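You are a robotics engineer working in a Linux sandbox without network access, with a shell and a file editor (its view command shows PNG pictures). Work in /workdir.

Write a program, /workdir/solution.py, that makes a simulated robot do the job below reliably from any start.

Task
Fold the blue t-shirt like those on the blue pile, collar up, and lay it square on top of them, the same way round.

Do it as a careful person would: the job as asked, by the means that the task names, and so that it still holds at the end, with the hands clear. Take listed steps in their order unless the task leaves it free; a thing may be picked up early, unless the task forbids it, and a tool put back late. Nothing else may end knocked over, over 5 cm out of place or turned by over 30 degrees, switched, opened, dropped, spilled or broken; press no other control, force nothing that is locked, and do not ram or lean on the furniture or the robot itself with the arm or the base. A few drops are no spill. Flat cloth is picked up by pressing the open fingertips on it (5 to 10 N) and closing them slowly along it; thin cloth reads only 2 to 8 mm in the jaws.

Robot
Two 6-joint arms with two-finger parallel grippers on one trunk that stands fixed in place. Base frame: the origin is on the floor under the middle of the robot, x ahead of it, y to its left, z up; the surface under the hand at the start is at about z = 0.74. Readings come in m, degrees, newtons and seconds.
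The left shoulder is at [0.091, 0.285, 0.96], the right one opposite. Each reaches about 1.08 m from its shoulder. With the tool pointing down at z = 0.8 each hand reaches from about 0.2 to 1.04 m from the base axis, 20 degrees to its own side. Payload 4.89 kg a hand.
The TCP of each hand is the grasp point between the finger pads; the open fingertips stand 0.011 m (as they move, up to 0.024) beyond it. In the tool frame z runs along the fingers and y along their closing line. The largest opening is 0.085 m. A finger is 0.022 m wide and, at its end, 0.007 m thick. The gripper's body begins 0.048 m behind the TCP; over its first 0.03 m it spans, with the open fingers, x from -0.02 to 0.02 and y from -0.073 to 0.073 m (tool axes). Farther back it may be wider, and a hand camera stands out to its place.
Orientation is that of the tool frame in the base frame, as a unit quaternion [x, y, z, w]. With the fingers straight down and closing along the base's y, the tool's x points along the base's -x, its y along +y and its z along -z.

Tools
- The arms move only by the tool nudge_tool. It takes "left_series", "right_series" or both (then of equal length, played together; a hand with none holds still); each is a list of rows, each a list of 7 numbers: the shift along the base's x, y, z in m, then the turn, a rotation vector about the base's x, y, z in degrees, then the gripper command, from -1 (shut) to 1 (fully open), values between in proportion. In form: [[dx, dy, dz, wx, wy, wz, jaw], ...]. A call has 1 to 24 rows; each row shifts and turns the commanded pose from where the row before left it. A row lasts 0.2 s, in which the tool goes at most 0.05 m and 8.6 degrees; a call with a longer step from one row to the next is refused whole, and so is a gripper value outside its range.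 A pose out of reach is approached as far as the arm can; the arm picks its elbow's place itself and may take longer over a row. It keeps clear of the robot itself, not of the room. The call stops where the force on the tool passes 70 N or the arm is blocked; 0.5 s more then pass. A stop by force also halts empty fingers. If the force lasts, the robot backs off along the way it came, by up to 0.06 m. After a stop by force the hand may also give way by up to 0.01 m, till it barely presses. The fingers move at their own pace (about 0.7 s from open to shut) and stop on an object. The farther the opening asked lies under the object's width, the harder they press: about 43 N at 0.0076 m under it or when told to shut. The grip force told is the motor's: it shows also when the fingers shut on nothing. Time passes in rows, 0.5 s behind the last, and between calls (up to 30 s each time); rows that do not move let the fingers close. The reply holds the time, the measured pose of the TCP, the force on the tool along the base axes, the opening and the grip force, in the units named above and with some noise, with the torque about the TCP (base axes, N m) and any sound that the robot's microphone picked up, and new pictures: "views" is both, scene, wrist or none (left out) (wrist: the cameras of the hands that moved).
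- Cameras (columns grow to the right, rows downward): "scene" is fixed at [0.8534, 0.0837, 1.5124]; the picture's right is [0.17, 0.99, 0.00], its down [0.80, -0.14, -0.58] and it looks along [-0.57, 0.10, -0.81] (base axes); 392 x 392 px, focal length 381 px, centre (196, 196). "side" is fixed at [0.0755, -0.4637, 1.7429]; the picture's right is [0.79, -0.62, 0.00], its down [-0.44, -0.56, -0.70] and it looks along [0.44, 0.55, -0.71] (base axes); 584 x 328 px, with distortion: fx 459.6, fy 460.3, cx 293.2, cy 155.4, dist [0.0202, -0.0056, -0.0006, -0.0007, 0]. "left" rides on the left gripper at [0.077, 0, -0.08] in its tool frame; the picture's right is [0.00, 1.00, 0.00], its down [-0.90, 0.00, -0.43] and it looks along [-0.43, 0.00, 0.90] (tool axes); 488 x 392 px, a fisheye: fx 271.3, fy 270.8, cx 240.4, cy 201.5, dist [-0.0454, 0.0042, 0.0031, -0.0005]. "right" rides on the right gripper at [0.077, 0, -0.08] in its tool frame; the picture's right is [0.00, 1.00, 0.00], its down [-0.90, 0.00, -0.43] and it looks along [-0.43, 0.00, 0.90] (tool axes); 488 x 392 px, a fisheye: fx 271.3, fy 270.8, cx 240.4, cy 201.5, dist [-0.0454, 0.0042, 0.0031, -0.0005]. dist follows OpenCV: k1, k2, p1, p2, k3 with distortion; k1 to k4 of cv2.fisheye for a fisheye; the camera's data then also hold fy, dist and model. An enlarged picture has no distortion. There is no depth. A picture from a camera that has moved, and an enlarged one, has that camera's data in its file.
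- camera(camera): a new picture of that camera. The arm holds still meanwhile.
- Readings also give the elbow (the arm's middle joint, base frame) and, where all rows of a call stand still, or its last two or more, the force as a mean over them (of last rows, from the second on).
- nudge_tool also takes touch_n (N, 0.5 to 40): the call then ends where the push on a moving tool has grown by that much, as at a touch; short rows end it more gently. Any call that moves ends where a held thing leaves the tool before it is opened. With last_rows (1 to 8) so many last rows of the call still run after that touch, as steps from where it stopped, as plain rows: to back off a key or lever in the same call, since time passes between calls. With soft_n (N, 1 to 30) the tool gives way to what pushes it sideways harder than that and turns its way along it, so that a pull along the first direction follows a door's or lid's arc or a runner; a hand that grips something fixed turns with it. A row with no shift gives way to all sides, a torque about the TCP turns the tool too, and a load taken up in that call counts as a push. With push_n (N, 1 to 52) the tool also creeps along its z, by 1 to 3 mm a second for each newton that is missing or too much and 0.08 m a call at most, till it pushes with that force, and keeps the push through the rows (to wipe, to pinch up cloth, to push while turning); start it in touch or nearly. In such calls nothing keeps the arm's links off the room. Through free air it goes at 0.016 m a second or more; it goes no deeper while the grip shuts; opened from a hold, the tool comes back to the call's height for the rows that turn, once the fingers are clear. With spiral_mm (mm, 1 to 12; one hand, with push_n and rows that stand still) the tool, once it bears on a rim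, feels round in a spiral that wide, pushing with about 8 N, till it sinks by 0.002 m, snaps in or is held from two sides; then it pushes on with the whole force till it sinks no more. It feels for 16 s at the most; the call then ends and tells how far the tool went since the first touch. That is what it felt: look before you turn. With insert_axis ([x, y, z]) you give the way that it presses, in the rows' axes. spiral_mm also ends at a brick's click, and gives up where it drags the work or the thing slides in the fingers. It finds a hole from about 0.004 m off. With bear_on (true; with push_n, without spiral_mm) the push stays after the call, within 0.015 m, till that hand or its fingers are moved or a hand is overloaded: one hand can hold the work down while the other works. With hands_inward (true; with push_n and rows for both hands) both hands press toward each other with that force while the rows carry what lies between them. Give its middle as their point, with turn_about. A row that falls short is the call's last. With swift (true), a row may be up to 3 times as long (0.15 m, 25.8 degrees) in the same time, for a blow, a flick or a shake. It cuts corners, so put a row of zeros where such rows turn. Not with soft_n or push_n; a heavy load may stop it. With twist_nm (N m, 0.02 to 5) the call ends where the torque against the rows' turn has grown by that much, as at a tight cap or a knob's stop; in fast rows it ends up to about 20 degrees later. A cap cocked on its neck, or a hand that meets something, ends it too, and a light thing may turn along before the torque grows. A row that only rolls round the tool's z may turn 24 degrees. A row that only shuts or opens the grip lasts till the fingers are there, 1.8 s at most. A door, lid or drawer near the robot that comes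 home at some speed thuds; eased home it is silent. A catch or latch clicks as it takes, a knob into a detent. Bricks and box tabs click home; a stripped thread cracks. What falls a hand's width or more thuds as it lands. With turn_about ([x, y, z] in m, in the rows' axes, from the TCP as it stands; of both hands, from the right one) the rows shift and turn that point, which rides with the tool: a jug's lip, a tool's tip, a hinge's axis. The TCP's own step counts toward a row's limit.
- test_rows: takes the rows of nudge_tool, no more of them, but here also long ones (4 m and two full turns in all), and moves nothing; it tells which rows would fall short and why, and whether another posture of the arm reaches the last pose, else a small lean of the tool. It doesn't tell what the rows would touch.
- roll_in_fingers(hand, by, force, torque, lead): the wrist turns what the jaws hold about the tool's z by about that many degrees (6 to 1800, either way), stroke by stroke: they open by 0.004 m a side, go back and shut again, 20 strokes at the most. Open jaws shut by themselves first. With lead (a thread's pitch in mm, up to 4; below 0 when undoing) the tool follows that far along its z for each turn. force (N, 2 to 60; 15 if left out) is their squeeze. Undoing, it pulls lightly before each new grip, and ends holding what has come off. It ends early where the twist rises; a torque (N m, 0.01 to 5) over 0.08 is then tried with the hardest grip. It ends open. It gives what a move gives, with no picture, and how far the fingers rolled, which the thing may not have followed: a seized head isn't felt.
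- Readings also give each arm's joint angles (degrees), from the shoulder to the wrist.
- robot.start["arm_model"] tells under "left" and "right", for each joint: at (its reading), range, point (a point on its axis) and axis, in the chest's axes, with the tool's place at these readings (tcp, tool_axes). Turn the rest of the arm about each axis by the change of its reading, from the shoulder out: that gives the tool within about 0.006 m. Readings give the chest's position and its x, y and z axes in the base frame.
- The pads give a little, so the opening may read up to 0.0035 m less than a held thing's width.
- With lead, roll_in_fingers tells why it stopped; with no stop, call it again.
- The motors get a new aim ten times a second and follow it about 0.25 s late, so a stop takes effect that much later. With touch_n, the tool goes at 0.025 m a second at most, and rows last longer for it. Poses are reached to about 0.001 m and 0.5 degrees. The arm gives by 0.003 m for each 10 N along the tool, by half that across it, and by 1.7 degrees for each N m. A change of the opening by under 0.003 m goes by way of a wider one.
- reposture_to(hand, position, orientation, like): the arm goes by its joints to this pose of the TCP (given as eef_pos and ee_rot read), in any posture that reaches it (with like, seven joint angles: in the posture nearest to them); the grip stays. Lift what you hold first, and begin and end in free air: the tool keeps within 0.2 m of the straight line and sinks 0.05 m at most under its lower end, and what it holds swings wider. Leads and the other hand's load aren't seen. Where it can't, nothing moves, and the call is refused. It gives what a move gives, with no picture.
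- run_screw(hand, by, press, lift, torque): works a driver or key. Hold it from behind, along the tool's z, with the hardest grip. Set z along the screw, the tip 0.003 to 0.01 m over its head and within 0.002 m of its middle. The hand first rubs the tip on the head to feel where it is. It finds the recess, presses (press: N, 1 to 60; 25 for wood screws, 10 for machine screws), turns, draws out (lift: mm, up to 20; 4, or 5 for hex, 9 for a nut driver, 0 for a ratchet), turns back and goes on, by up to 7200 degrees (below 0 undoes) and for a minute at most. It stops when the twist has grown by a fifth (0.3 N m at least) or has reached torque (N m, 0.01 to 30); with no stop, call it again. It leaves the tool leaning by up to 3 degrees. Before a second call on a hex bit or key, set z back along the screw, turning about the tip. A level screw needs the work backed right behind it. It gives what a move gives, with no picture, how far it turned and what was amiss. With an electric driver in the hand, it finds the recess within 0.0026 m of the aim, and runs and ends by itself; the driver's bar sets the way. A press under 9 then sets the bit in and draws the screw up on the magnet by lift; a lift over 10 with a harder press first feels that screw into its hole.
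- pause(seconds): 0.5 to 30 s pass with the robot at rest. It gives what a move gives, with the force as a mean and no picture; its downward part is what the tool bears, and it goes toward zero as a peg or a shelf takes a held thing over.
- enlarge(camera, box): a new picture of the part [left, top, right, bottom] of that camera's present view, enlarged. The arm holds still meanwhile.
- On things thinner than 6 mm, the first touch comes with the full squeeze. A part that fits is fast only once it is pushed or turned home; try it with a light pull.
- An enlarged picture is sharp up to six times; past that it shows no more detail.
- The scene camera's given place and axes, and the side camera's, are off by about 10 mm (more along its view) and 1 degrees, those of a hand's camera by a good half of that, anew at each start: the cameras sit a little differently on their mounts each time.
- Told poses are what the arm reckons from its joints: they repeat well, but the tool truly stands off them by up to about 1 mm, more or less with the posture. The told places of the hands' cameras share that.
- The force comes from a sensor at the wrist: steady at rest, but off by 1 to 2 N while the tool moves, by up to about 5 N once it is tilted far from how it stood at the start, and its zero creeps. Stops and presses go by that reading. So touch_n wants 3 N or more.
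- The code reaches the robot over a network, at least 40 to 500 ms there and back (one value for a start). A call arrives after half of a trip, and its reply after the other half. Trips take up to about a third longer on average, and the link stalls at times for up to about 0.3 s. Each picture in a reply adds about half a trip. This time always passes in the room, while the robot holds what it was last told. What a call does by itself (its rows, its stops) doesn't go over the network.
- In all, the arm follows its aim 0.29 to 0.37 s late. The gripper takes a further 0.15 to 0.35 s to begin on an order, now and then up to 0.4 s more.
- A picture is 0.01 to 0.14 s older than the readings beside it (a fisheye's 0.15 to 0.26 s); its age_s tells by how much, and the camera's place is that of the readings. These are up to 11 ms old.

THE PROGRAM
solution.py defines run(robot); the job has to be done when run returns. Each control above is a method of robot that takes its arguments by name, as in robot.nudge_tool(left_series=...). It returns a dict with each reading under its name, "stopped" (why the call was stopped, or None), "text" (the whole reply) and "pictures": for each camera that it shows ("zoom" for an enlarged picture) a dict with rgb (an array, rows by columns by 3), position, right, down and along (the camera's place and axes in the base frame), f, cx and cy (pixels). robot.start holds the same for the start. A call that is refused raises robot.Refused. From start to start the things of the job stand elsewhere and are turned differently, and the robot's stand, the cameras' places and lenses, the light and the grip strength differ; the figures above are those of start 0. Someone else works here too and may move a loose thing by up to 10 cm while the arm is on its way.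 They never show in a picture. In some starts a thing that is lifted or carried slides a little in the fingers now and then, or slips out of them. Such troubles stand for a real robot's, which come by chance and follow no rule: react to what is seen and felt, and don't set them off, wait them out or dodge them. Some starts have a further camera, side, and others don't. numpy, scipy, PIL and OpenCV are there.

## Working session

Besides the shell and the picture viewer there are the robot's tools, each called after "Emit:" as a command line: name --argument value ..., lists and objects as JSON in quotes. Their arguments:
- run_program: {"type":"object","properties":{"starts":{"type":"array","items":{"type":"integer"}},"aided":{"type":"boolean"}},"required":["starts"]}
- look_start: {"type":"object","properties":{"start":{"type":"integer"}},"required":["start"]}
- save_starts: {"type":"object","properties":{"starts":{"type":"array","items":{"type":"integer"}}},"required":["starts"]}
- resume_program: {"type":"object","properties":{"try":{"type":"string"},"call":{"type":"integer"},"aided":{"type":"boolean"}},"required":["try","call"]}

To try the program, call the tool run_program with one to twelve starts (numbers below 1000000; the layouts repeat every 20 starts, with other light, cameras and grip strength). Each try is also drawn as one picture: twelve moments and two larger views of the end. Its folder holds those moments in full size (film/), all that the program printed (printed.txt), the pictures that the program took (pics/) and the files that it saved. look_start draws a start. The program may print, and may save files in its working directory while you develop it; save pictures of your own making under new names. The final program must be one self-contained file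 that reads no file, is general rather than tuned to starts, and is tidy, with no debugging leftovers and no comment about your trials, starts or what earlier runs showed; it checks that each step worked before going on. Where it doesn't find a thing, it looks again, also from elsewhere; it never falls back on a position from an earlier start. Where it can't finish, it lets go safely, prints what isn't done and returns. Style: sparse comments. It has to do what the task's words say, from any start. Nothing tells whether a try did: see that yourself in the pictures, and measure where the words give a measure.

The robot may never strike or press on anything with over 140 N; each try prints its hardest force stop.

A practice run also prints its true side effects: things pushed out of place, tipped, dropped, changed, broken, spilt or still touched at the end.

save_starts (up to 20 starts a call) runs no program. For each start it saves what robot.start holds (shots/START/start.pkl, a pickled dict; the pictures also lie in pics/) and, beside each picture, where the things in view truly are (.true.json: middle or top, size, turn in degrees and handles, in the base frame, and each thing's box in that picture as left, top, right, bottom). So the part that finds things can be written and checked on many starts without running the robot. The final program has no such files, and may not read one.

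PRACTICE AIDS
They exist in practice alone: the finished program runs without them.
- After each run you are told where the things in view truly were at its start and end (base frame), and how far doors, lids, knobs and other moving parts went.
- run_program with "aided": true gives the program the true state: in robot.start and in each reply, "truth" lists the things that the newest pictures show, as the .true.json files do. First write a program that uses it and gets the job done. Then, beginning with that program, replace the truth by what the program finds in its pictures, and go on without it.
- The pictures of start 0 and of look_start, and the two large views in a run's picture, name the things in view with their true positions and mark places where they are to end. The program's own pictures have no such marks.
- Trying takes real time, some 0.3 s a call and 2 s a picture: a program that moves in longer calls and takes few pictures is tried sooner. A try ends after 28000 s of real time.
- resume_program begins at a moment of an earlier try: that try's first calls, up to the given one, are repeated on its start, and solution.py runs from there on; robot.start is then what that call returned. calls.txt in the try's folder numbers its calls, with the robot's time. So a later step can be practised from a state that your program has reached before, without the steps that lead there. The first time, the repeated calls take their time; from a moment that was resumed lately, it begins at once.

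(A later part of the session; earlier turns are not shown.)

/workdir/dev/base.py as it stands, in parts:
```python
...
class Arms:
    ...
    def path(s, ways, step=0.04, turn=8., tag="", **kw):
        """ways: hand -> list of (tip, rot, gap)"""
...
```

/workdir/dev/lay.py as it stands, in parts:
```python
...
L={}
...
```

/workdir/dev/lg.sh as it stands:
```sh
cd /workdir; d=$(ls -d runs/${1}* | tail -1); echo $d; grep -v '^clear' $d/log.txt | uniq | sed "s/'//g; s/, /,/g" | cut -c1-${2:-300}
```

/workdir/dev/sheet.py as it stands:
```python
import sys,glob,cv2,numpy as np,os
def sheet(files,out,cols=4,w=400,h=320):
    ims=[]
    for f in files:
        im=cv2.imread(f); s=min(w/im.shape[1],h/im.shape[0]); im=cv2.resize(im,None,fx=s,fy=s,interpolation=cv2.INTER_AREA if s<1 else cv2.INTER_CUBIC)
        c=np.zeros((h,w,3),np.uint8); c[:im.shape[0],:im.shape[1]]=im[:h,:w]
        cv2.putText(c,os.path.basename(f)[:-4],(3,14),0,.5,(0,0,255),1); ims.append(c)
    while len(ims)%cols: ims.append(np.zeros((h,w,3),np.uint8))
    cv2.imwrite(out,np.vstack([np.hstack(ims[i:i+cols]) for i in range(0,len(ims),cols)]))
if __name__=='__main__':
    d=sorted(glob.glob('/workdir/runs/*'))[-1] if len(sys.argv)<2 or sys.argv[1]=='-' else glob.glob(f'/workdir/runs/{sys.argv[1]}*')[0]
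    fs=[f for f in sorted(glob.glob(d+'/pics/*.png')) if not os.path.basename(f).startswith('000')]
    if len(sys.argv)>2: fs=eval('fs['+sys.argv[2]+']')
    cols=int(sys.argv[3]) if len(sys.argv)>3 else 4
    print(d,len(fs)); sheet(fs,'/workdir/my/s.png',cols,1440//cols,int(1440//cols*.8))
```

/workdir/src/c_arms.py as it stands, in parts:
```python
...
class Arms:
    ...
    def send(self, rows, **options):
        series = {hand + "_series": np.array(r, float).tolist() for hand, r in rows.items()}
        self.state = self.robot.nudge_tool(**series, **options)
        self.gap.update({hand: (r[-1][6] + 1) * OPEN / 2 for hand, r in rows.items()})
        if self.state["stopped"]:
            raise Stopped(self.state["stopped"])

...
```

Emit:
resume_program --try "runs/024_start5" --call 78 --aided true

```text
start 5: the program ran to its end; ended at 180 s after 39 calls; force stops 0; side effects: none; picture: runs/025_start5/film.png
truly, at the start (base frame, m): blue t-shirt middle [0.501, 0.064, 0.742], its own corners (two of the hem, then the upper outer ends) [[0.287, -0.124, 0.742], [0.255, 0.207, 0.742], [0.591, 0.326, 0.743], [0.64, -0.177, 0.743]], the middle of its top edge [0.703, 0.083, 0.742], 100% lying open; folded blue t-shirt middle [0.442, 0.458, 0.771], turned -75.0 degrees; folded blue t-shirt middle [0.452, 0.47, 0.75], turned -78.0 degrees; white order tray middle [0.4, -0.335, 0.76], turned -90.0 degrees
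truly, at the end (base frame, m): blue t-shirt middle [0.437, 0.47, 0.794], its own corners (two of the hem, then the upper outer ends) [[0.541, 0.521, 0.796], [0.546, 0.481, 0.799], [0.437, 0.523, 0.791], [0.457, 0.415, 0.796]], the middle of its top edge [0.528, 0.493, 0.797], 27% lying open; folded blue t-shirt middle [0.442, 0.458, 0.771], turned -75.0 degrees; folded blue t-shirt middle [0.452, 0.47, 0.75], turned -78.0 degrees; white order tray middle [0.4, -0.335, 0.76], turned -90.0 degrees
```

```bash
cd /workdir; bash dev/lg.sh; python3 dev/sheet.py - 0: 4
```

```text
runs/025_start5
   TRUTH {corners: [[0.333,0.533,0.805],[0.375,0.363,0.794],[0.567,0.458,0.792],[0.514,0.593,0.781]],top_z: 0.818,own_corners: [[0.541,0.521,0.795],[0.54,0.494,0.804],[0.438,0.523,0.791],[0.457,0.417,0.797]],lies_open: 0.26,neck: [0.525,0.493,0.797]}
[137.6|804] n7 l:[0.508,0.484,0.798][15,0,0] F[-0.3,1.0] g44.9/0 r:[0.449,-0.18,1.02][0,0,0] F[-0.4,0.0] g85.2/0 
[139.2|821] n5P l:[0.508,0.484,0.796][15,0,0] F[-0.1,1.2] g44.9/0 
[140.8|837] n5P l:[0.508,0.485,0.793][15,0,0] F[-0.4,1.2] g44.9/0 
[142.5|853] n5P l:[0.509,0.485,0.792][15,0,0] F[-0.4,0.9] g44.9/0 
[144.1|870] n5P l:[0.508,0.485,0.79][15,0,0] F[-0.3,1.7] g44.9/0 
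   TRUTH {corners: [[0.333,0.533,0.805],[0.375,0.364,0.795],[0.565,0.457,0.783],[0.514,0.592,0.781]],top_z: 0.818,own_corners: [[0.54,0.52,0.794],[0.539,0.489,0.804],[0.438,0.523,0.791],[0.457,0.417,0.796]],lies_open: 0.26,neck: [0.523,0.494,0.797]}
[146.1|888] n6P l:[0.509,0.484,0.783][16,0,0] F[0.2,0.9] g85.2/0 
   TRUTH {corners: [[0.333,0.533,0.806],[0.375,0.363,0.793],[0.567,0.446,0.793],[0.514,0.593,0.781]],top_z: 0.818,own_corners: [[0.54,0.522,0.796],[0.546,0.48,0.799],[0.438,0.523,0.791],[0.457,0.415,0.797]],lies_open: 0.26,neck: [0.527,0.492,0.797]}
[147.5|898] n3 l:[0.508,0.485,0.84][15,0,0] F[-0.5,0.6] g85.2/0 
[149.3|900] n6 l:[0.458,0.447,0.984][0,18,-5] F[-0.4,0.8] g85.2/0 r:[0.45,-0.18,1.02][0,0,0] F[0.4,-0.4] g85.2/0 
   TRUTH {corners: [[0.333,0.533,0.806],[0.375,0.363,0.793],[0.567,0.447,0.792],[0.514,0.593,0.78]],top_z: 0.818,own_corners: [[0.541,0.521,0.796],[0.546,0.481,0.799],[0.437,0.523,0.791],[0.457,0.415,0.797]],lies_open: 0.26,neck: [0.527,0.493,0.797]}
[151.5|906] n7 l:[0.509,0.484,0.796][15,0,0] F[0.1,1.4] g55.2/0 r:[0.45,-0.18,1.02][0,0,0] F[-0.3,-0.3] g85.2/0 
[153.1|920] n5P l:[0.509,0.484,0.792][15,0,0] F[0.1,0.8] g55.2/0 
[154.8|934] n5P l:[0.509,0.484,0.789][15,0,0] F[-0.3,1.0] g55.2/0 
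[156.4|948] n5P l:[0.509,0.484,0.787][15,0,0] F[-0.4,1.4] g55.2/0 
[158.0|962] n5P l:[0.509,0.484,0.786][15,0,0] F[-0.5,2.2] g55.2/0 
   TRUTH {corners: [[0.333,0.532,0.806],[0.375,0.363,0.794],[0.566,0.447,0.794],[0.514,0.593,0.78]],top_z: 0.818,own_corners: [[0.54,0.52,0.795],[0.546,0.48,0.799],[0.437,0.523,0.791],[0.457,0.415,0.796]],lies_open: 0.26,neck: [0.527,0.491,0.798]}
[160.0|982] n6P l:[0.508,0.485,0.778][15,0,0] F[-0.5,1.9] g85.2/0 
   TRUTH {corners: [[0.333,0.532,0.807],[0.375,0.363,0.794],[0.566,0.446,0.793],[0.514,0.593,0.781]],top_z: 0.818,own_corners: [[0.54,0.522,0.796],[0.545,0.479,0.799],[0.438,0.523,0.791],[0.457,0.415,0.797]],lies_open: 0.26,neck: [0.526,0.491,0.797]}
[161.3|994] n3 l:[0.509,0.486,0.837][16,-1,0] F[-0.4,-0.4] g85.2/0 
[163.1|995] n6 l:[0.458,0.446,0.983][0,18,-5] F[-0.6,0.8] g85.2/0 r:[0.45,-0.18,1.02][0,0,0] F[-0.4,-0.3] g85.2/0 
   TRUTH {corners: [[0.333,0.532,0.806],[0.375,0.363,0.793],[0.567,0.447,0.792],[0.514,0.593,0.78]],top_z: 0.818,own_corners: [[0.541,0.521,0.796],[0.546,0.481,0.799],[0.437,0.523,0.791],[0.457,0.416,0.797]],lies_open: 0.27,neck: [0.528,0.493,0.798]}
[165.4|1002] n7 l:[0.46,0.472,0.796][16,0,0] F[-0.7,0.3] g54.8/0 r:[0.451,-0.18,1.02][0,0,0] F[0.3,-0.5] g85.2/0 
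[167.0|1016] n5P l:[0.46,0.472,0.793][16,0,0] F[-1.2,0.6] g54.8/0 
[168.7|1030] n5P l:[0.46,0.472,0.791][16,0,0] F[-1.0,1.7] g54.8/1 
[170.3|1045] n5P l:[0.46,0.472,0.79][16,0,0] F[-1.2,2.3] g54.8/0 
   TRUTH {corners: [[0.333,0.532,0.807],[0.375,0.364,0.795],[0.568,0.447,0.792],[0.514,0.593,0.78]],top_z: 0.817,own_corners: [[0.541,0.521,0.796],[0.547,0.481,0.799],[0.438,0.523,0.79],[0.457,0.416,0.794]],lies_open: 0.26,neck: [0.528,0.493,0.798]}
[172.2|1064] n6P l:[0.46,0.471,0.784][16,0,0] F[0.3,1.1] g85.2/0 
   TRUTH {corners: [[0.333,0.532,0.807],[0.375,0.363,0.794],[0.568,0.447,0.792],[0.514,0.593,0.78]],top_z: 0.818,own_corners: [[0.541,0.521,0.796],[0.547,0.481,0.799],[0.437,0.523,0.789],[0.457,0.414,0.793]],lies_open: 0.27,neck: [0.528,0.493,0.798]}
[173.8|1074] n3 l:[0.46,0.471,0.841][16,0,0] F[-0.5,0.0] g85.2/0 
[175.8|1076] n6 l:[0.458,0.448,0.984][0,18,-5] F[-0.7,0.4] g85.2/0 r:[0.451,-0.18,1.02][0,0,0] F[0.7,-0.7] g85.2/0 
   TRUTH {corners: [[0.333,0.532,0.806],[0.375,0.363,0.793],[0.568,0.447,0.792],[0.514,0.593,0.78]],top_z: 0.818,own_corners: [[0.541,0.521,0.796],[0.546,0.481,0.799],[0.437,0.523,0.791],[0.457,0.415,0.796]],lies_open: 0.27,neck: [0.528,0.493,0.797]}
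[177.1|1079] n3 l:[0.459,0.447,0.984][0,18,-5] F[-0.4,0.8] g85.2/0 r:[0.45,-0.18,1.021][0,0,0] F[0.4,-0.6] g85.2/0 
   TRUTH {corners: [[0.333,0.532,0.806],[0.375,0.363,0.793],[0.568,0.447,0.792],[0.514,0.593,0.78]],top_z: 0.818,own_corners: [[0.541,0.521,0.796],[0.546,0.481,0.799],[0.437,0.523,0.791],[0.457,0.415,0.796]],lies_open: 0.27,neck: [0.528,0.493,0.797]}
end c[0.446,0.471] yaw17.6 L0.236 W0.199 taper0.018 fill0.97 over0.007
[180.3|1083] n11 l:[0.526,0.325,0.844][0,0,-60] F[-3.6,-0.7] g85.2/0 r:[0.45,-0.18,1.021][0,0,0] F[0.2,-0.1] g85.2/0 
   TRUTH {corners: [[0.333,0.532,0.806],[0.375,0.363,0.793],[0.568,0.447,0.792],[0.514,0.593,0.78]],top_z: 0.818,own_corners: [[0.541,0.521,0.796],[0.546,0.481,0.799],[0.437,0.523,0.791],[0.457,0.415,0.796]],lies_open: 0.27,neck: [0.528,0.493,0.797]}
/workdir/runs/025_start5 14
```

View /workdir/my/s.png

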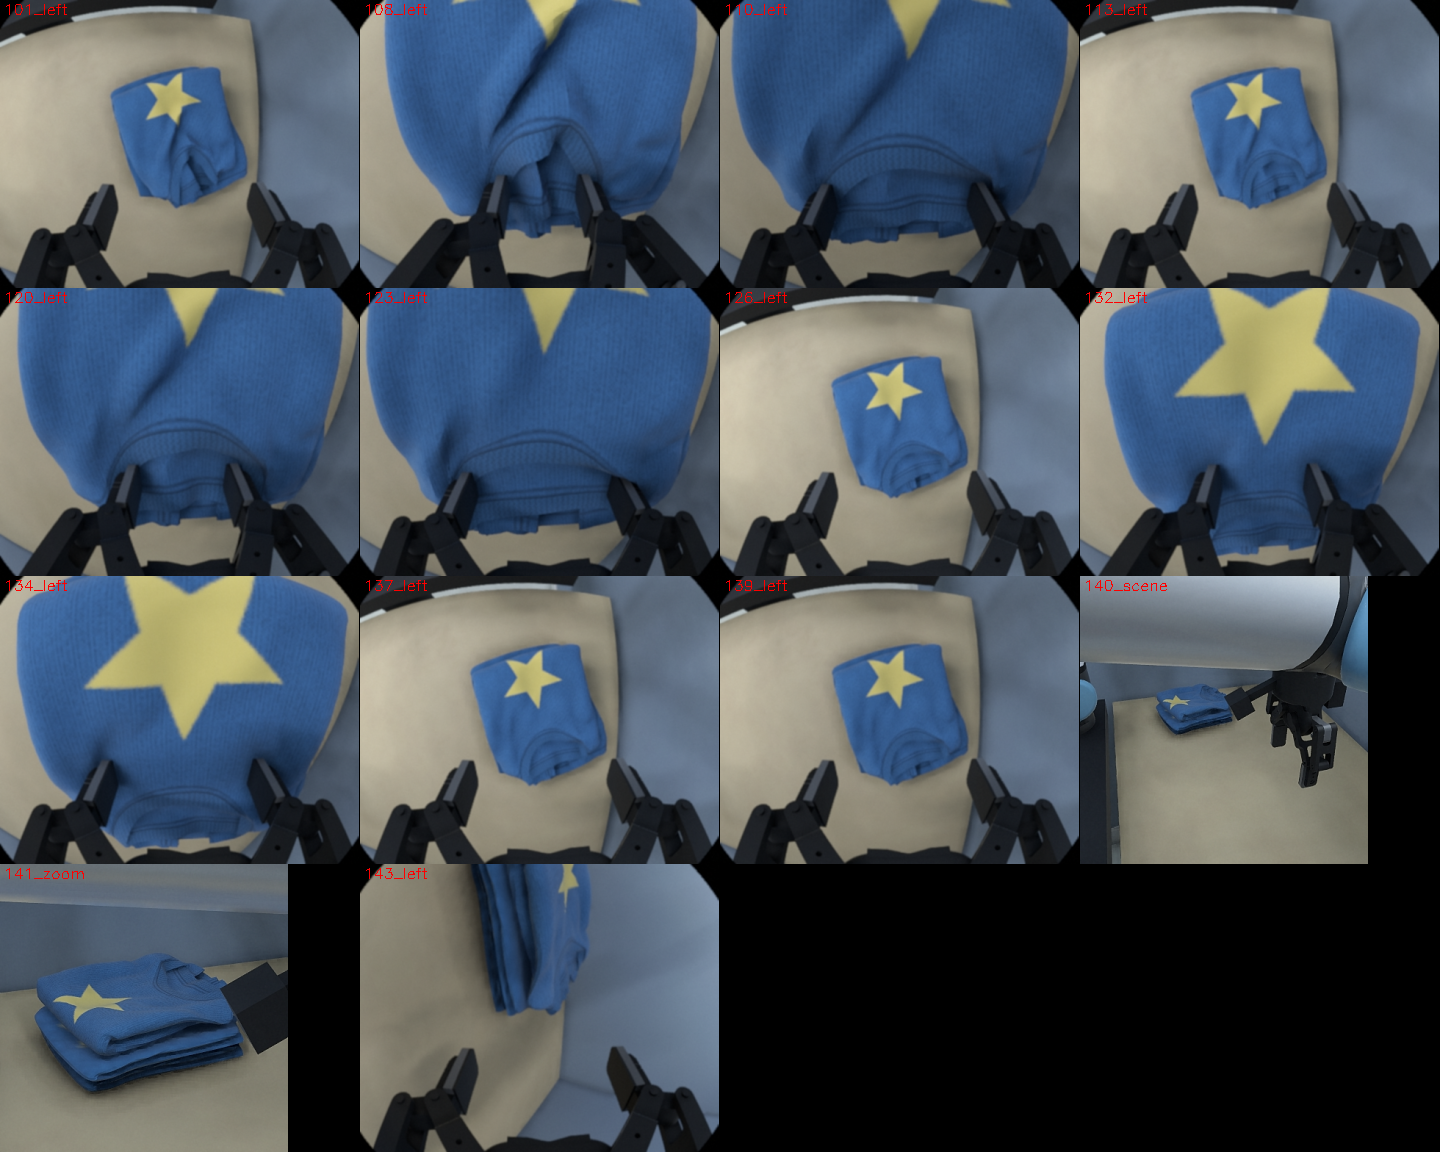

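```bash
cd /workdir; cat dev/crop.py; python3 - <<'EOF'
import cv2,numpy as np,glob
d='runs/025_start5/pics/'
ims=[cv2.resize(cv2.imread(d+f)[70:300,125:355],(520,520),interpolation=cv2.INTER_CUBIC) for f in ('101_left.png','113_left.png','126_left.png','137_left.png')]
ims.append(cv2.resize(cv2.imread(d+'141_zoom.png'),(520,520),interpolation=cv2.INTER_CUBIC))
f=sorted(glob.glob('runs/024_start5/pics/*_left.png'))[4]
ims.append(cv2.resize(cv2.imread(f)[70:300,125:355],(520,520),interpolation=cv2.INTER_CUBIC))
cv2.imwrite('my/s2.png',np.vstack([np.hstack(ims[:3]),np.hstack(ims[3:])]))
EOF
```

```text
import sys,glob,cv2,numpy as np
d=sorted(glob.glob('/workdir/runs/*'))[-1] if sys.argv[1]=='-' else glob.glob(f'/workdir/runs/{sys.argv[1]}*')[0]
ims=[]
for a in sys.argv[2:]:
    n,x,y,r=map(int,a.split(','))
    im=cv2.imread(glob.glob(f'{d}/pics/{n:03d}_*.png')[0]); im=cv2.getRectSubPix(im,(2*r,2*r),(x,y))
    im=(255*(im/255.)**.7).astype(np.uint8)
    ims.append(cv2.resize(im,(480,480),interpolation=cv2.INTER_CUBIC))
while len(ims)%3: ims.append(ims[0]*0)
cv2.imwrite('/workdir/my/s2.png',np.vstack([np.hstack(ims[i:i+3]) for i in range(0,len(ims),3)]))
```

View /workdir/my/s2.png

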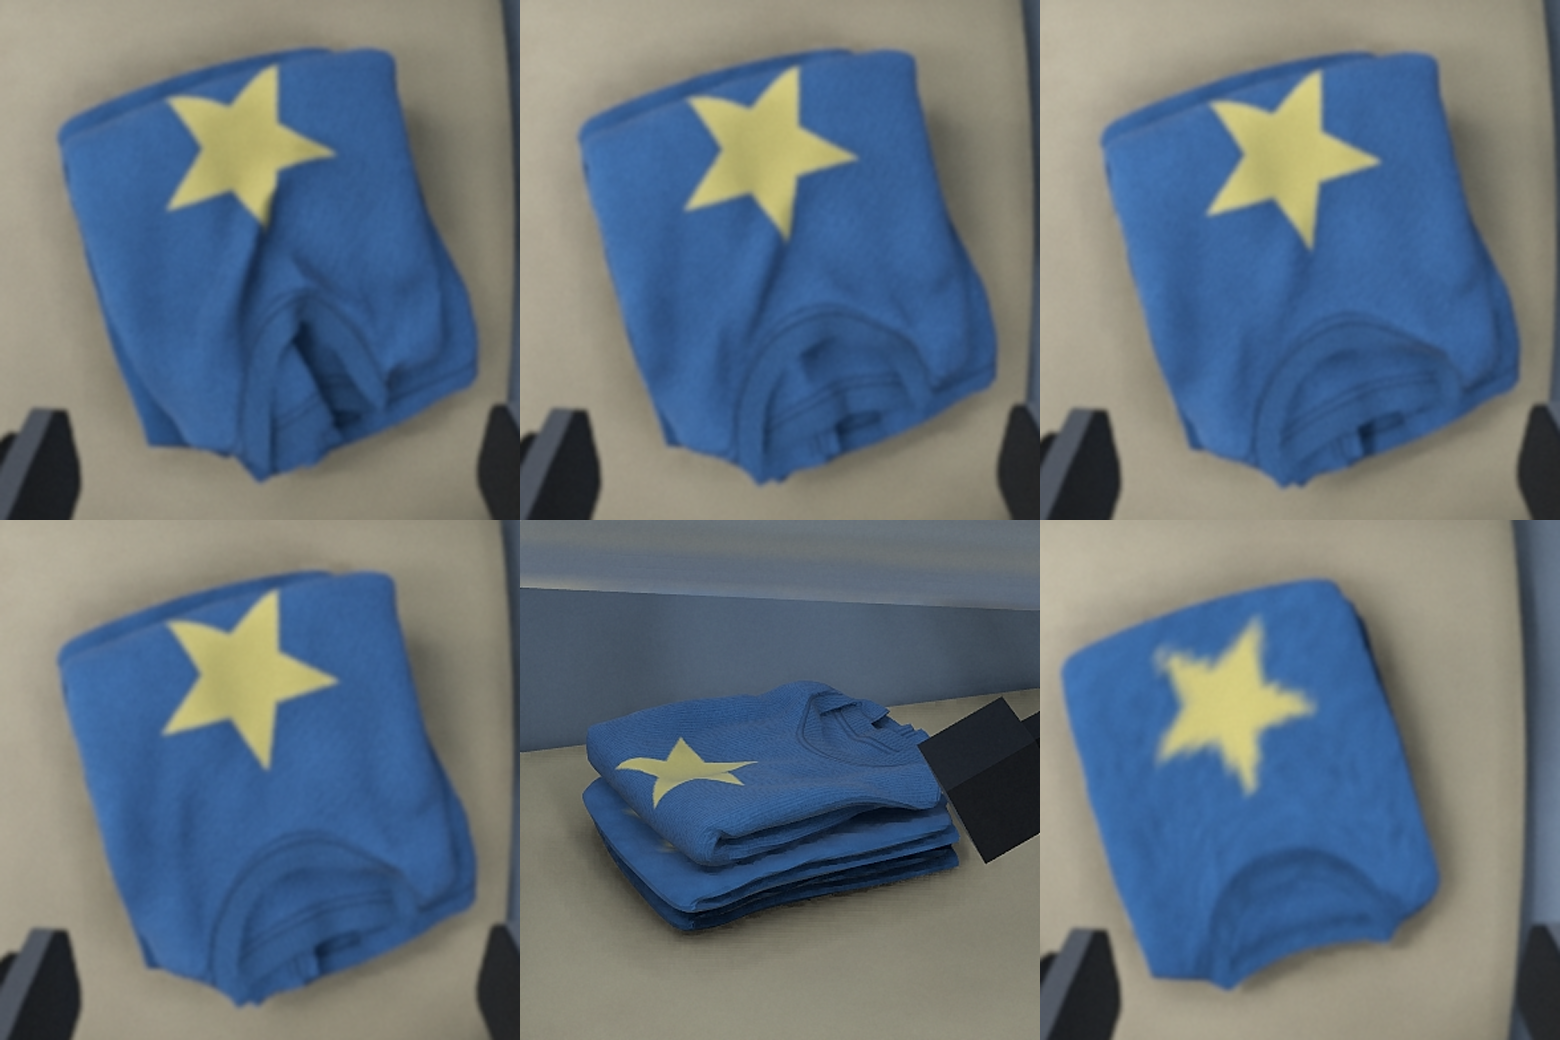

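```bash
cd /workdir; cat > dev/off.py <<'EOF'
import sys,glob,re,numpy as np
sys.path.insert(0,'/workdir/dev')
from lay import L
ds=sorted(glob.glob(f'/workdir/runs/{sys.argv[1]}*'),key=lambda d:L[int(d.split('start')[1])%20]['pyaw'])
for d in ds:
    n=int(d.split('start')[1]); l=L[n%20]; a=np.radians(l['pyaw']); A=np.array([[np.cos(a),np.sin(a)],[-np.sin(a),np.cos(a)]])
    txt=open(d+'/log.txt').read()
    if 'DUMP s5' not in txt: print(n,'-'); continue
    out=[]
    for part in (txt[:txt.rindex('DUMP s5')],txt):
        t=eval(re.findall(r'TRUTH (.*)',part)[-1]); c=(np.array(t['corners'])[:,:2]-l['pile'])@A.T*1000; nk=(np.array(t['neck'])[:2]-l['pile'])@A.T*1000
        c=c[np.argsort(2*(c[:,0]>0)+(c[:,1]>0))]
        out.append('nose u%4.0f,%4.0f v%4.0f w%3.0f | top u%4.0f,%4.0f v%4.0f w%3.0f | neck %3.0f,%3.0f z%3.0f'%(*c[:2,0],c[:2,1].mean(),np.ptp(c[:2,1]),*c[2:,0],c[2:,1].mean(),np.ptp(c[2:,1]),*nk,t['top_z']*1000-782))
    ln=re.findall(r'l:\[.*?\]\[-?\d+, (.*?)\].*r:\[.*?\]\[-?\d+, (.*?)\]',txt[:txt.rindex('DUMP s5')])[-1]
    print('%3d yaw%3d L%-9s R%-8s'%(n,l['pyaw'],*ln),out[0],'  ==> ',out[1])
EOF
python3 dev/off.py 024; python3 -c "
import sys; sys.path.insert(0,'dev')
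from lay import L
print(L[0]['ps'])"
```

```text
  7 yaw-15 L-10, -8   R20, -43  nose u -92, -86 v   8 w186 | top u  97,  81 v -11 w142 | neck  73,  0 z 61   ==>  nose u -84, -87 v  13 w186 | top u 121, 105 v  33 w160 | neck  83, 16 z 35
  6 yaw -8 L10, -16   R20, -43  nose u -93, -88 v   5 w177 | top u  87,  90 v -12 w137 | neck  80, -6 z 53   ==>  nose u -93, -89 v   5 w177 | top u  96, 100 v   0 w173 | neck  92, -1 z 40
  8 yaw -6 L10, -8    R20, -43  nose u-101, -93 v   6 w173 | top u  88,  84 v -16 w139 | neck  85, -1 z 54   ==>  nose u -98, -93 v   6 w173 | top u 106, 102 v   4 w170 | neck  96,  3 z 34
  1 yaw  2 L10, -8    R20, -43  nose u-105, -99 v  -5 w164 | top u  80,  85 v -19 w155 | neck  72, -8 z 52   ==>  nose u -93, -97 v   1 w165 | top u 107, 101 v  14 w156 | neck  85, 14 z 39
  0 yaw  2 L10, 0     R20, -43  nose u-103, -90 v   1 w174 | top u  85,  86 v -11 w153 | neck  88,-11 z 51   ==>  nose u -97, -93 v   2 w175 | top u  96,  91 v  11 w142 | neck  91,  2 z 41
  9 yaw  4 L10, -16   R20, -43  nose u-105, -94 v  -3 w176 | top u  73,  82 v -20 w147 | neck  74, -3 z 52   ==>  nose u -90, -94 v  -2 w178 | top u 109, 108 v   7 w167 | neck 101, 12 z 36
  2 yaw  6 L10, -24   R20, -43  nose u -98, -91 v   7 w165 | top u  87,  89 v -13 w132 | neck  79, -2 z 61   ==>  nose u -89, -92 v   4 w172 | top u 115,  99 v  22 w157 | neck  86,  2 z 39
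 10 yaw  7 L10, -16   R20, -43  nose u-104,-102 v   6 w185 | top u  72,  87 v -23 w147 | neck  82, -1 z 56   ==>  nose u -96,-104 v   7 w186 | top u 104,  96 v  19 w165 | neck  93, 21 z 33
  3 yaw  8 L10, -16   R20, -43  nose u-102, -97 v  -1 w177 | top u  80,  87 v -20 w142 | neck  82,  2 z 56   ==>  nose u-102, -90 v  -1 w177 | top u  94, 114 v -30 w159 | neck  95,-15 z 37
 11 yaw 11 L10, -16   R20, -43  nose u-103,-100 v  -1 w164 | top u  81,  85 v -18 w131 | neck  72,  2 z 59   ==>  nose u -82, -96 v   7 w164 | top u 120, 105 v  33 w152 | neck  90, 33 z 41
  4 yaw 11 L10, -16   R20, -43  nose u-104, -90 v  11 w171 | top u  77,  85 v -17 w137 | neck  84, -4 z 62   ==>  nose u -91, -97 v  14 w165 | top u 112, 102 v  32 w147 | neck  94, 26 z 37
  5 yaw 15 L-10, -8   R20, -43  nose u -99, -85 v   7 w173 | top u  83,  80 v -17 w140 | neck  75,-13 z 65   ==>  nose u -89, -86 v  13 w175 | top u 121, 104 v  40 w144 | neck  89, 12 z 36
[{'name': 'folded blue t-shirt', 'centre': [0.497, 0.495, 0.771], 'size': [0.189, 0.229, 0.021], 'yaw': -88.0, 'tilt': 0, 'foot_top_z': [0.761, 0.782], 'box': [250, 5, 412, 188]}, {'name': 'folded blue t-shirt', 'centre': [0.507, 0.5, 0.75], 'size': [0.189, 0.229, 0.021], 'yaw': -91.0, 'tilt': 0, 'foot_top_z': [0.738, 0.762]}]
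```

```bash
cd /workdir; for n in 0 1 2 3 4 5 6 7 8 9 10 11; do echo "$n:" $(grep -A1 'n7P' runs/024_start$n/log.txt | grep -E '^\[' | grep -oE 'g[0-9.]+/[0-9]+' | tr '\n' ' '); done; cat runs/024*/log.txt | grep -E '^\[' | sed -E 's/.*g[0-9.]+\/[0-9]+ //' | sort | uniq -c | sort -rn | head; grep -B3 'DUMP s3' runs/024_start8/log.txt | cut -c1-330;  grep -B3 'DUMP s4' runs/024_start8/log.txt | cut -c1-330; cat runs/024_start8/calls.txt | tr '\n' ';' | sed 's/nudge_tool/N/g; s/camera/C/g; s/ s / /g'; ls runs/024_start8/pics | grep png | tr '\n' ' '
```

```text
0: g2.7/25 g2.7/13 g2.7/26 g2.7/13 g3.1/7 g2.7/43 g3.1/6 g2.7/42 g6.6/8 g3.5/43 g5.9/6 g3.5/43 g5.5/28 g6.2/22
1: g3.2/35 g2.8/34 g3.2/35 g2.8/35 g2.8/34 g2.8/24 g2.8/36 g2.8/24 g5.2/4 g6.8/6 g3.6/35 g4.0/35 g7.2/13 g6.8/20
2: g70.7/1 g70.4/0 g2.9/24 g2.9/24 g2.9/24 g2.6/24 g2.9/14 g3.5/10 g3.2/14 g3.5/9 g5.1/3 g8.3/7 g3.5/24 g8.0/6 g8.0/15 g7.0/14
3: g2.8/32 g2.5/31 g2.8/31 g2.5/30 g3.1/32 g3.1/14 g2.8/32 g3.1/14 g5.6/5 g4.8/8 g3.6/32 g4.5/8 g7.6/17 g7.3/18
4: g2.6/38 g2.9/10 g2.6/37 g2.9/9 g2.6/38 g2.9/38 g2.6/38 g2.9/38 g6.1/6 g3.5/38 g5.8/5 g3.5/38 g7.0/25 g6.7/18
5: g2.4/42 g3.2/30 g2.4/42 g3.2/29 g2.9/42 g2.9/42 g2.9/41 g2.9/42 g8.4/4 g7.2/6 g3.6/31 g3.6/42 g6.7/28 g6.7/22
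6: g2.9/23 g3.2/23 g2.9/23 g3.2/23 g3.2/23 g3.2/22 g3.2/23 g3.2/23 g4.1/19 g8.1/3 g4.1/19 g3.5/20 g7.2/16 g7.2/17
7: g2.4/45 g2.9/45 g2.4/45 g2.9/45 g2.9/36 g2.9/28 g2.9/36 g2.9/28 g3.3/44 g4.0/45 g3.3/45 g3.5/45 g6.8/22 g6.8/21
8: g2.7/36 g3.7/13 g2.7/36 g3.1/13 g2.4/36 g2.4/35 g2.4/36 g2.4/36 g7.1/8 g5.4/8 g6.5/4 g4.8/5 g7.1/23 g7.5/13
9: g2.8/31 g4.0/8 g2.8/30 g3.6/8 g3.2/23 g3.6/5 g3.2/22 g3.6/5 g7.6/7 g6.4/7 g6.4/4 g3.6/30 g7.6/17 g7.6/16
10: g2.9/43 g2.6/41 g2.9/42 g2.6/41 g2.6/42 g2.9/43 g2.6/42 g2.9/42 g5.1/5 g3.8/43 g3.5/43 g3.5/43 g7.0/19 g6.7/26
11: g2.8/20 g4.1/8 g2.8/20 g3.6/8 g3.6/16 g3.6/10 g3.6/16 g3.6/10 g7.1/6 g7.6/5 g6.4/4 g6.9/3 g7.1/22 g7.1/19
    606 
[83.4|816] n16 l:[0.597, 0.116, 0.98][0, 8, 0] F[-0.8, 0.8] g85.3/0 r:[0.596, -0.114, 0.98][0, 8, 0] F[0.7, 0.1] g85.3/0 
   TRUTH {'corners': [[0.484, 0.08, 0.754], [0.495, -0.084, 0.76], [0.688, -0.088, 0.75], [0.686, 0.089, 0.748]], 'top_z': 0.779, 'own_corners': [[0.689, -0.022, 0.744], [0.688, 0.026, 0.744], [0.603, -0.055, 0.755], [0.6, 0.056, 0.751]], 'lies_open': 0.26, 'neck': [0.694, -0.001, 0.742]}
packet c[0.589, -0.001] yaw0.6 L0.209 W0.173 taper0.008 fill1.00 over0.006
DUMP s3 83.4
[110.6|1267] n16 l:[0.609, 0.113, 0.98][0, 8, 0] F[0.1, 1.4] g85.3/0 r:[0.609, -0.117, 0.98][0, 8, 0] F[1.0, 0.3] g85.3/0 
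   TRUTH {'corners': [[0.484, -0.082, 0.748], [0.684, -0.091, 0.757], [0.692, 0.069, 0.76], [0.503, 0.095, 0.749]], 'top_z': 0.779, 'own_corners': [[0.493, 0.028, 0.744], [0.489, -0.019, 0.744], [0.581, 0.052, 0.756], [0.573, -0.058, 0.751]], 'lies_open': 0.26, 'neck': [0.485, 0.008, 0.742]}
packet c[0.589, -0.004] yaw175.5 L0.213 W0.172 taper0.007 fill1.00 over0.009
DUMP s4 110.6
1 3.0 N;2 3.1 C;3 3.3 C;4 6.7 N;5 6.8 C;6 7.0 C;7 10.6 N;8 10.8 C;9 10.9 C;10 15.2 N;11 15.3 C;12 20.9 N;13 21.1 C;14 21.3 C;15 22.5 N;16 24.3 N;17 26.1 N;18 28.3 N;19 32.0 N;20 34.7 N;21 37.5 N;22 37.6 C;23 37.8 C;24 41.4 N;25 41.5 C;26 41.6 C;27 42.9 N;28 44.7 N;29 46.5 N;30 48.6 N;31 52.5 N;32 55.1 N;33 58.1 N;34 58.3 C;35 58.4 C;36 62.8 N;37 62.9 C;38 63.1 C;39 64.3 N;40 66.1 N;41 67.9 N;42 69.7 N;43 71.9 N;44 76.9 N;45 79.4 N;46 83.4 N;47 83.6 C;48 83.7 C;49 86.7 N;50 86.8 C;51 91.2 N;52 93.0 N;53 94.7 N;54 96.5 N;55 98.3 N;56 103.9 N;57 105.1 N;58 106.7 N;59 110.6 N;60 110.7 C;61 110.9 C;62 118.2 N;63 119.3 N;64 119.5 C;65 119.7 C;66 120.9 N;67 122.7 N;68 124.5 N;69 127.3 N;70 132.3 N;71 132.4 C;72 132.6 C;73 138.3 N;74 140.5 N;75 140.6 C;76 140.8 C;77 144.0 N;78 144.1 C;79 144.3 C;80 147.2 N;81 151.0 N;82 151.1 C;83 151.3 enlarge;84 154.4 N;85 154.5 C;000_left.png 000_right.png 000_scene.png 000_side.png 002_left.png 003_right.png 006_left.png 007_right.png 009_left.png 010_right.png 013_left.png 016_left.png 017_right.png 028_left.png 029_right.png 031_left.png 032_right.png 043_left.png 044_right.png 047_left.png 048_right.png 060_left.png 061_right.png 063_left.png 077_left.png 078_right.png 082_left.png 083_right.png 091_left.png 092_right.png 096_left.png 097_right.png 099_left.png 100_right.png 104_left.png 105_zoom.png 107_left.png 
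```

```bash
cd /workdir; python3 dev/sheet.py 024_start8 7:28 6; cat dev/geo.py | head -20
```

```text
/workdir/runs/024_start8 21
import numpy as np, cv2, pickle, json
def project(pic, P):
    d = np.asarray(P, float) - np.asarray(pic['position'])
    x, y, z = d @ np.asarray(pic['right']), d @ np.asarray(pic['down']), d @ np.asarray(pic['along'])
    k = pic.get('dist'); fy = pic.get('fy', pic['f'])
    if pic.get('model') == 'fisheye':
        r = np.hypot(x, y) + 1e-12; t = np.arctan2(r, z); t2 = t*t
        s = t*(1+t2*(k[0]+t2*(k[1]+t2*(k[2]+t2*k[3]))))/r
        a, b = x*s, y*s
    else:
        z = np.maximum(z, 1e-3); a, b = x/z, y/z
        if k is not None:
            r2 = np.minimum(a*a+b*b,2); s = 1+r2*(k[0]+r2*(k[1]+r2*k[4]))
            a, b = a*s+2*k[2]*a*b+k[3]*(r2+2*a*a), b*s+k[2]*(r2+2*b*b)+2*k[3]*a*b
    return np.stack([pic['cx']+pic['f']*a, pic['cy']+fy*b], -1)
def top(pic, z, x0=0.1, x1=1.1, y0=-0.4, y1=0.8, res=0.002):
    xs = np.arange(x1, x0, -res); ys = np.arange(y1, y0, -res)
    X, Y = np.meshgrid(xs, ys, indexing='ij')
    uv = project(pic, np.stack([X, Y, np.full_like(X, z)], -1)).astype(np.float32)-0.5
    return cv2.remap(np.asarray(pic['rgb']), uv[..., 0], uv[..., 1], cv2.INTER_LINEAR)
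```

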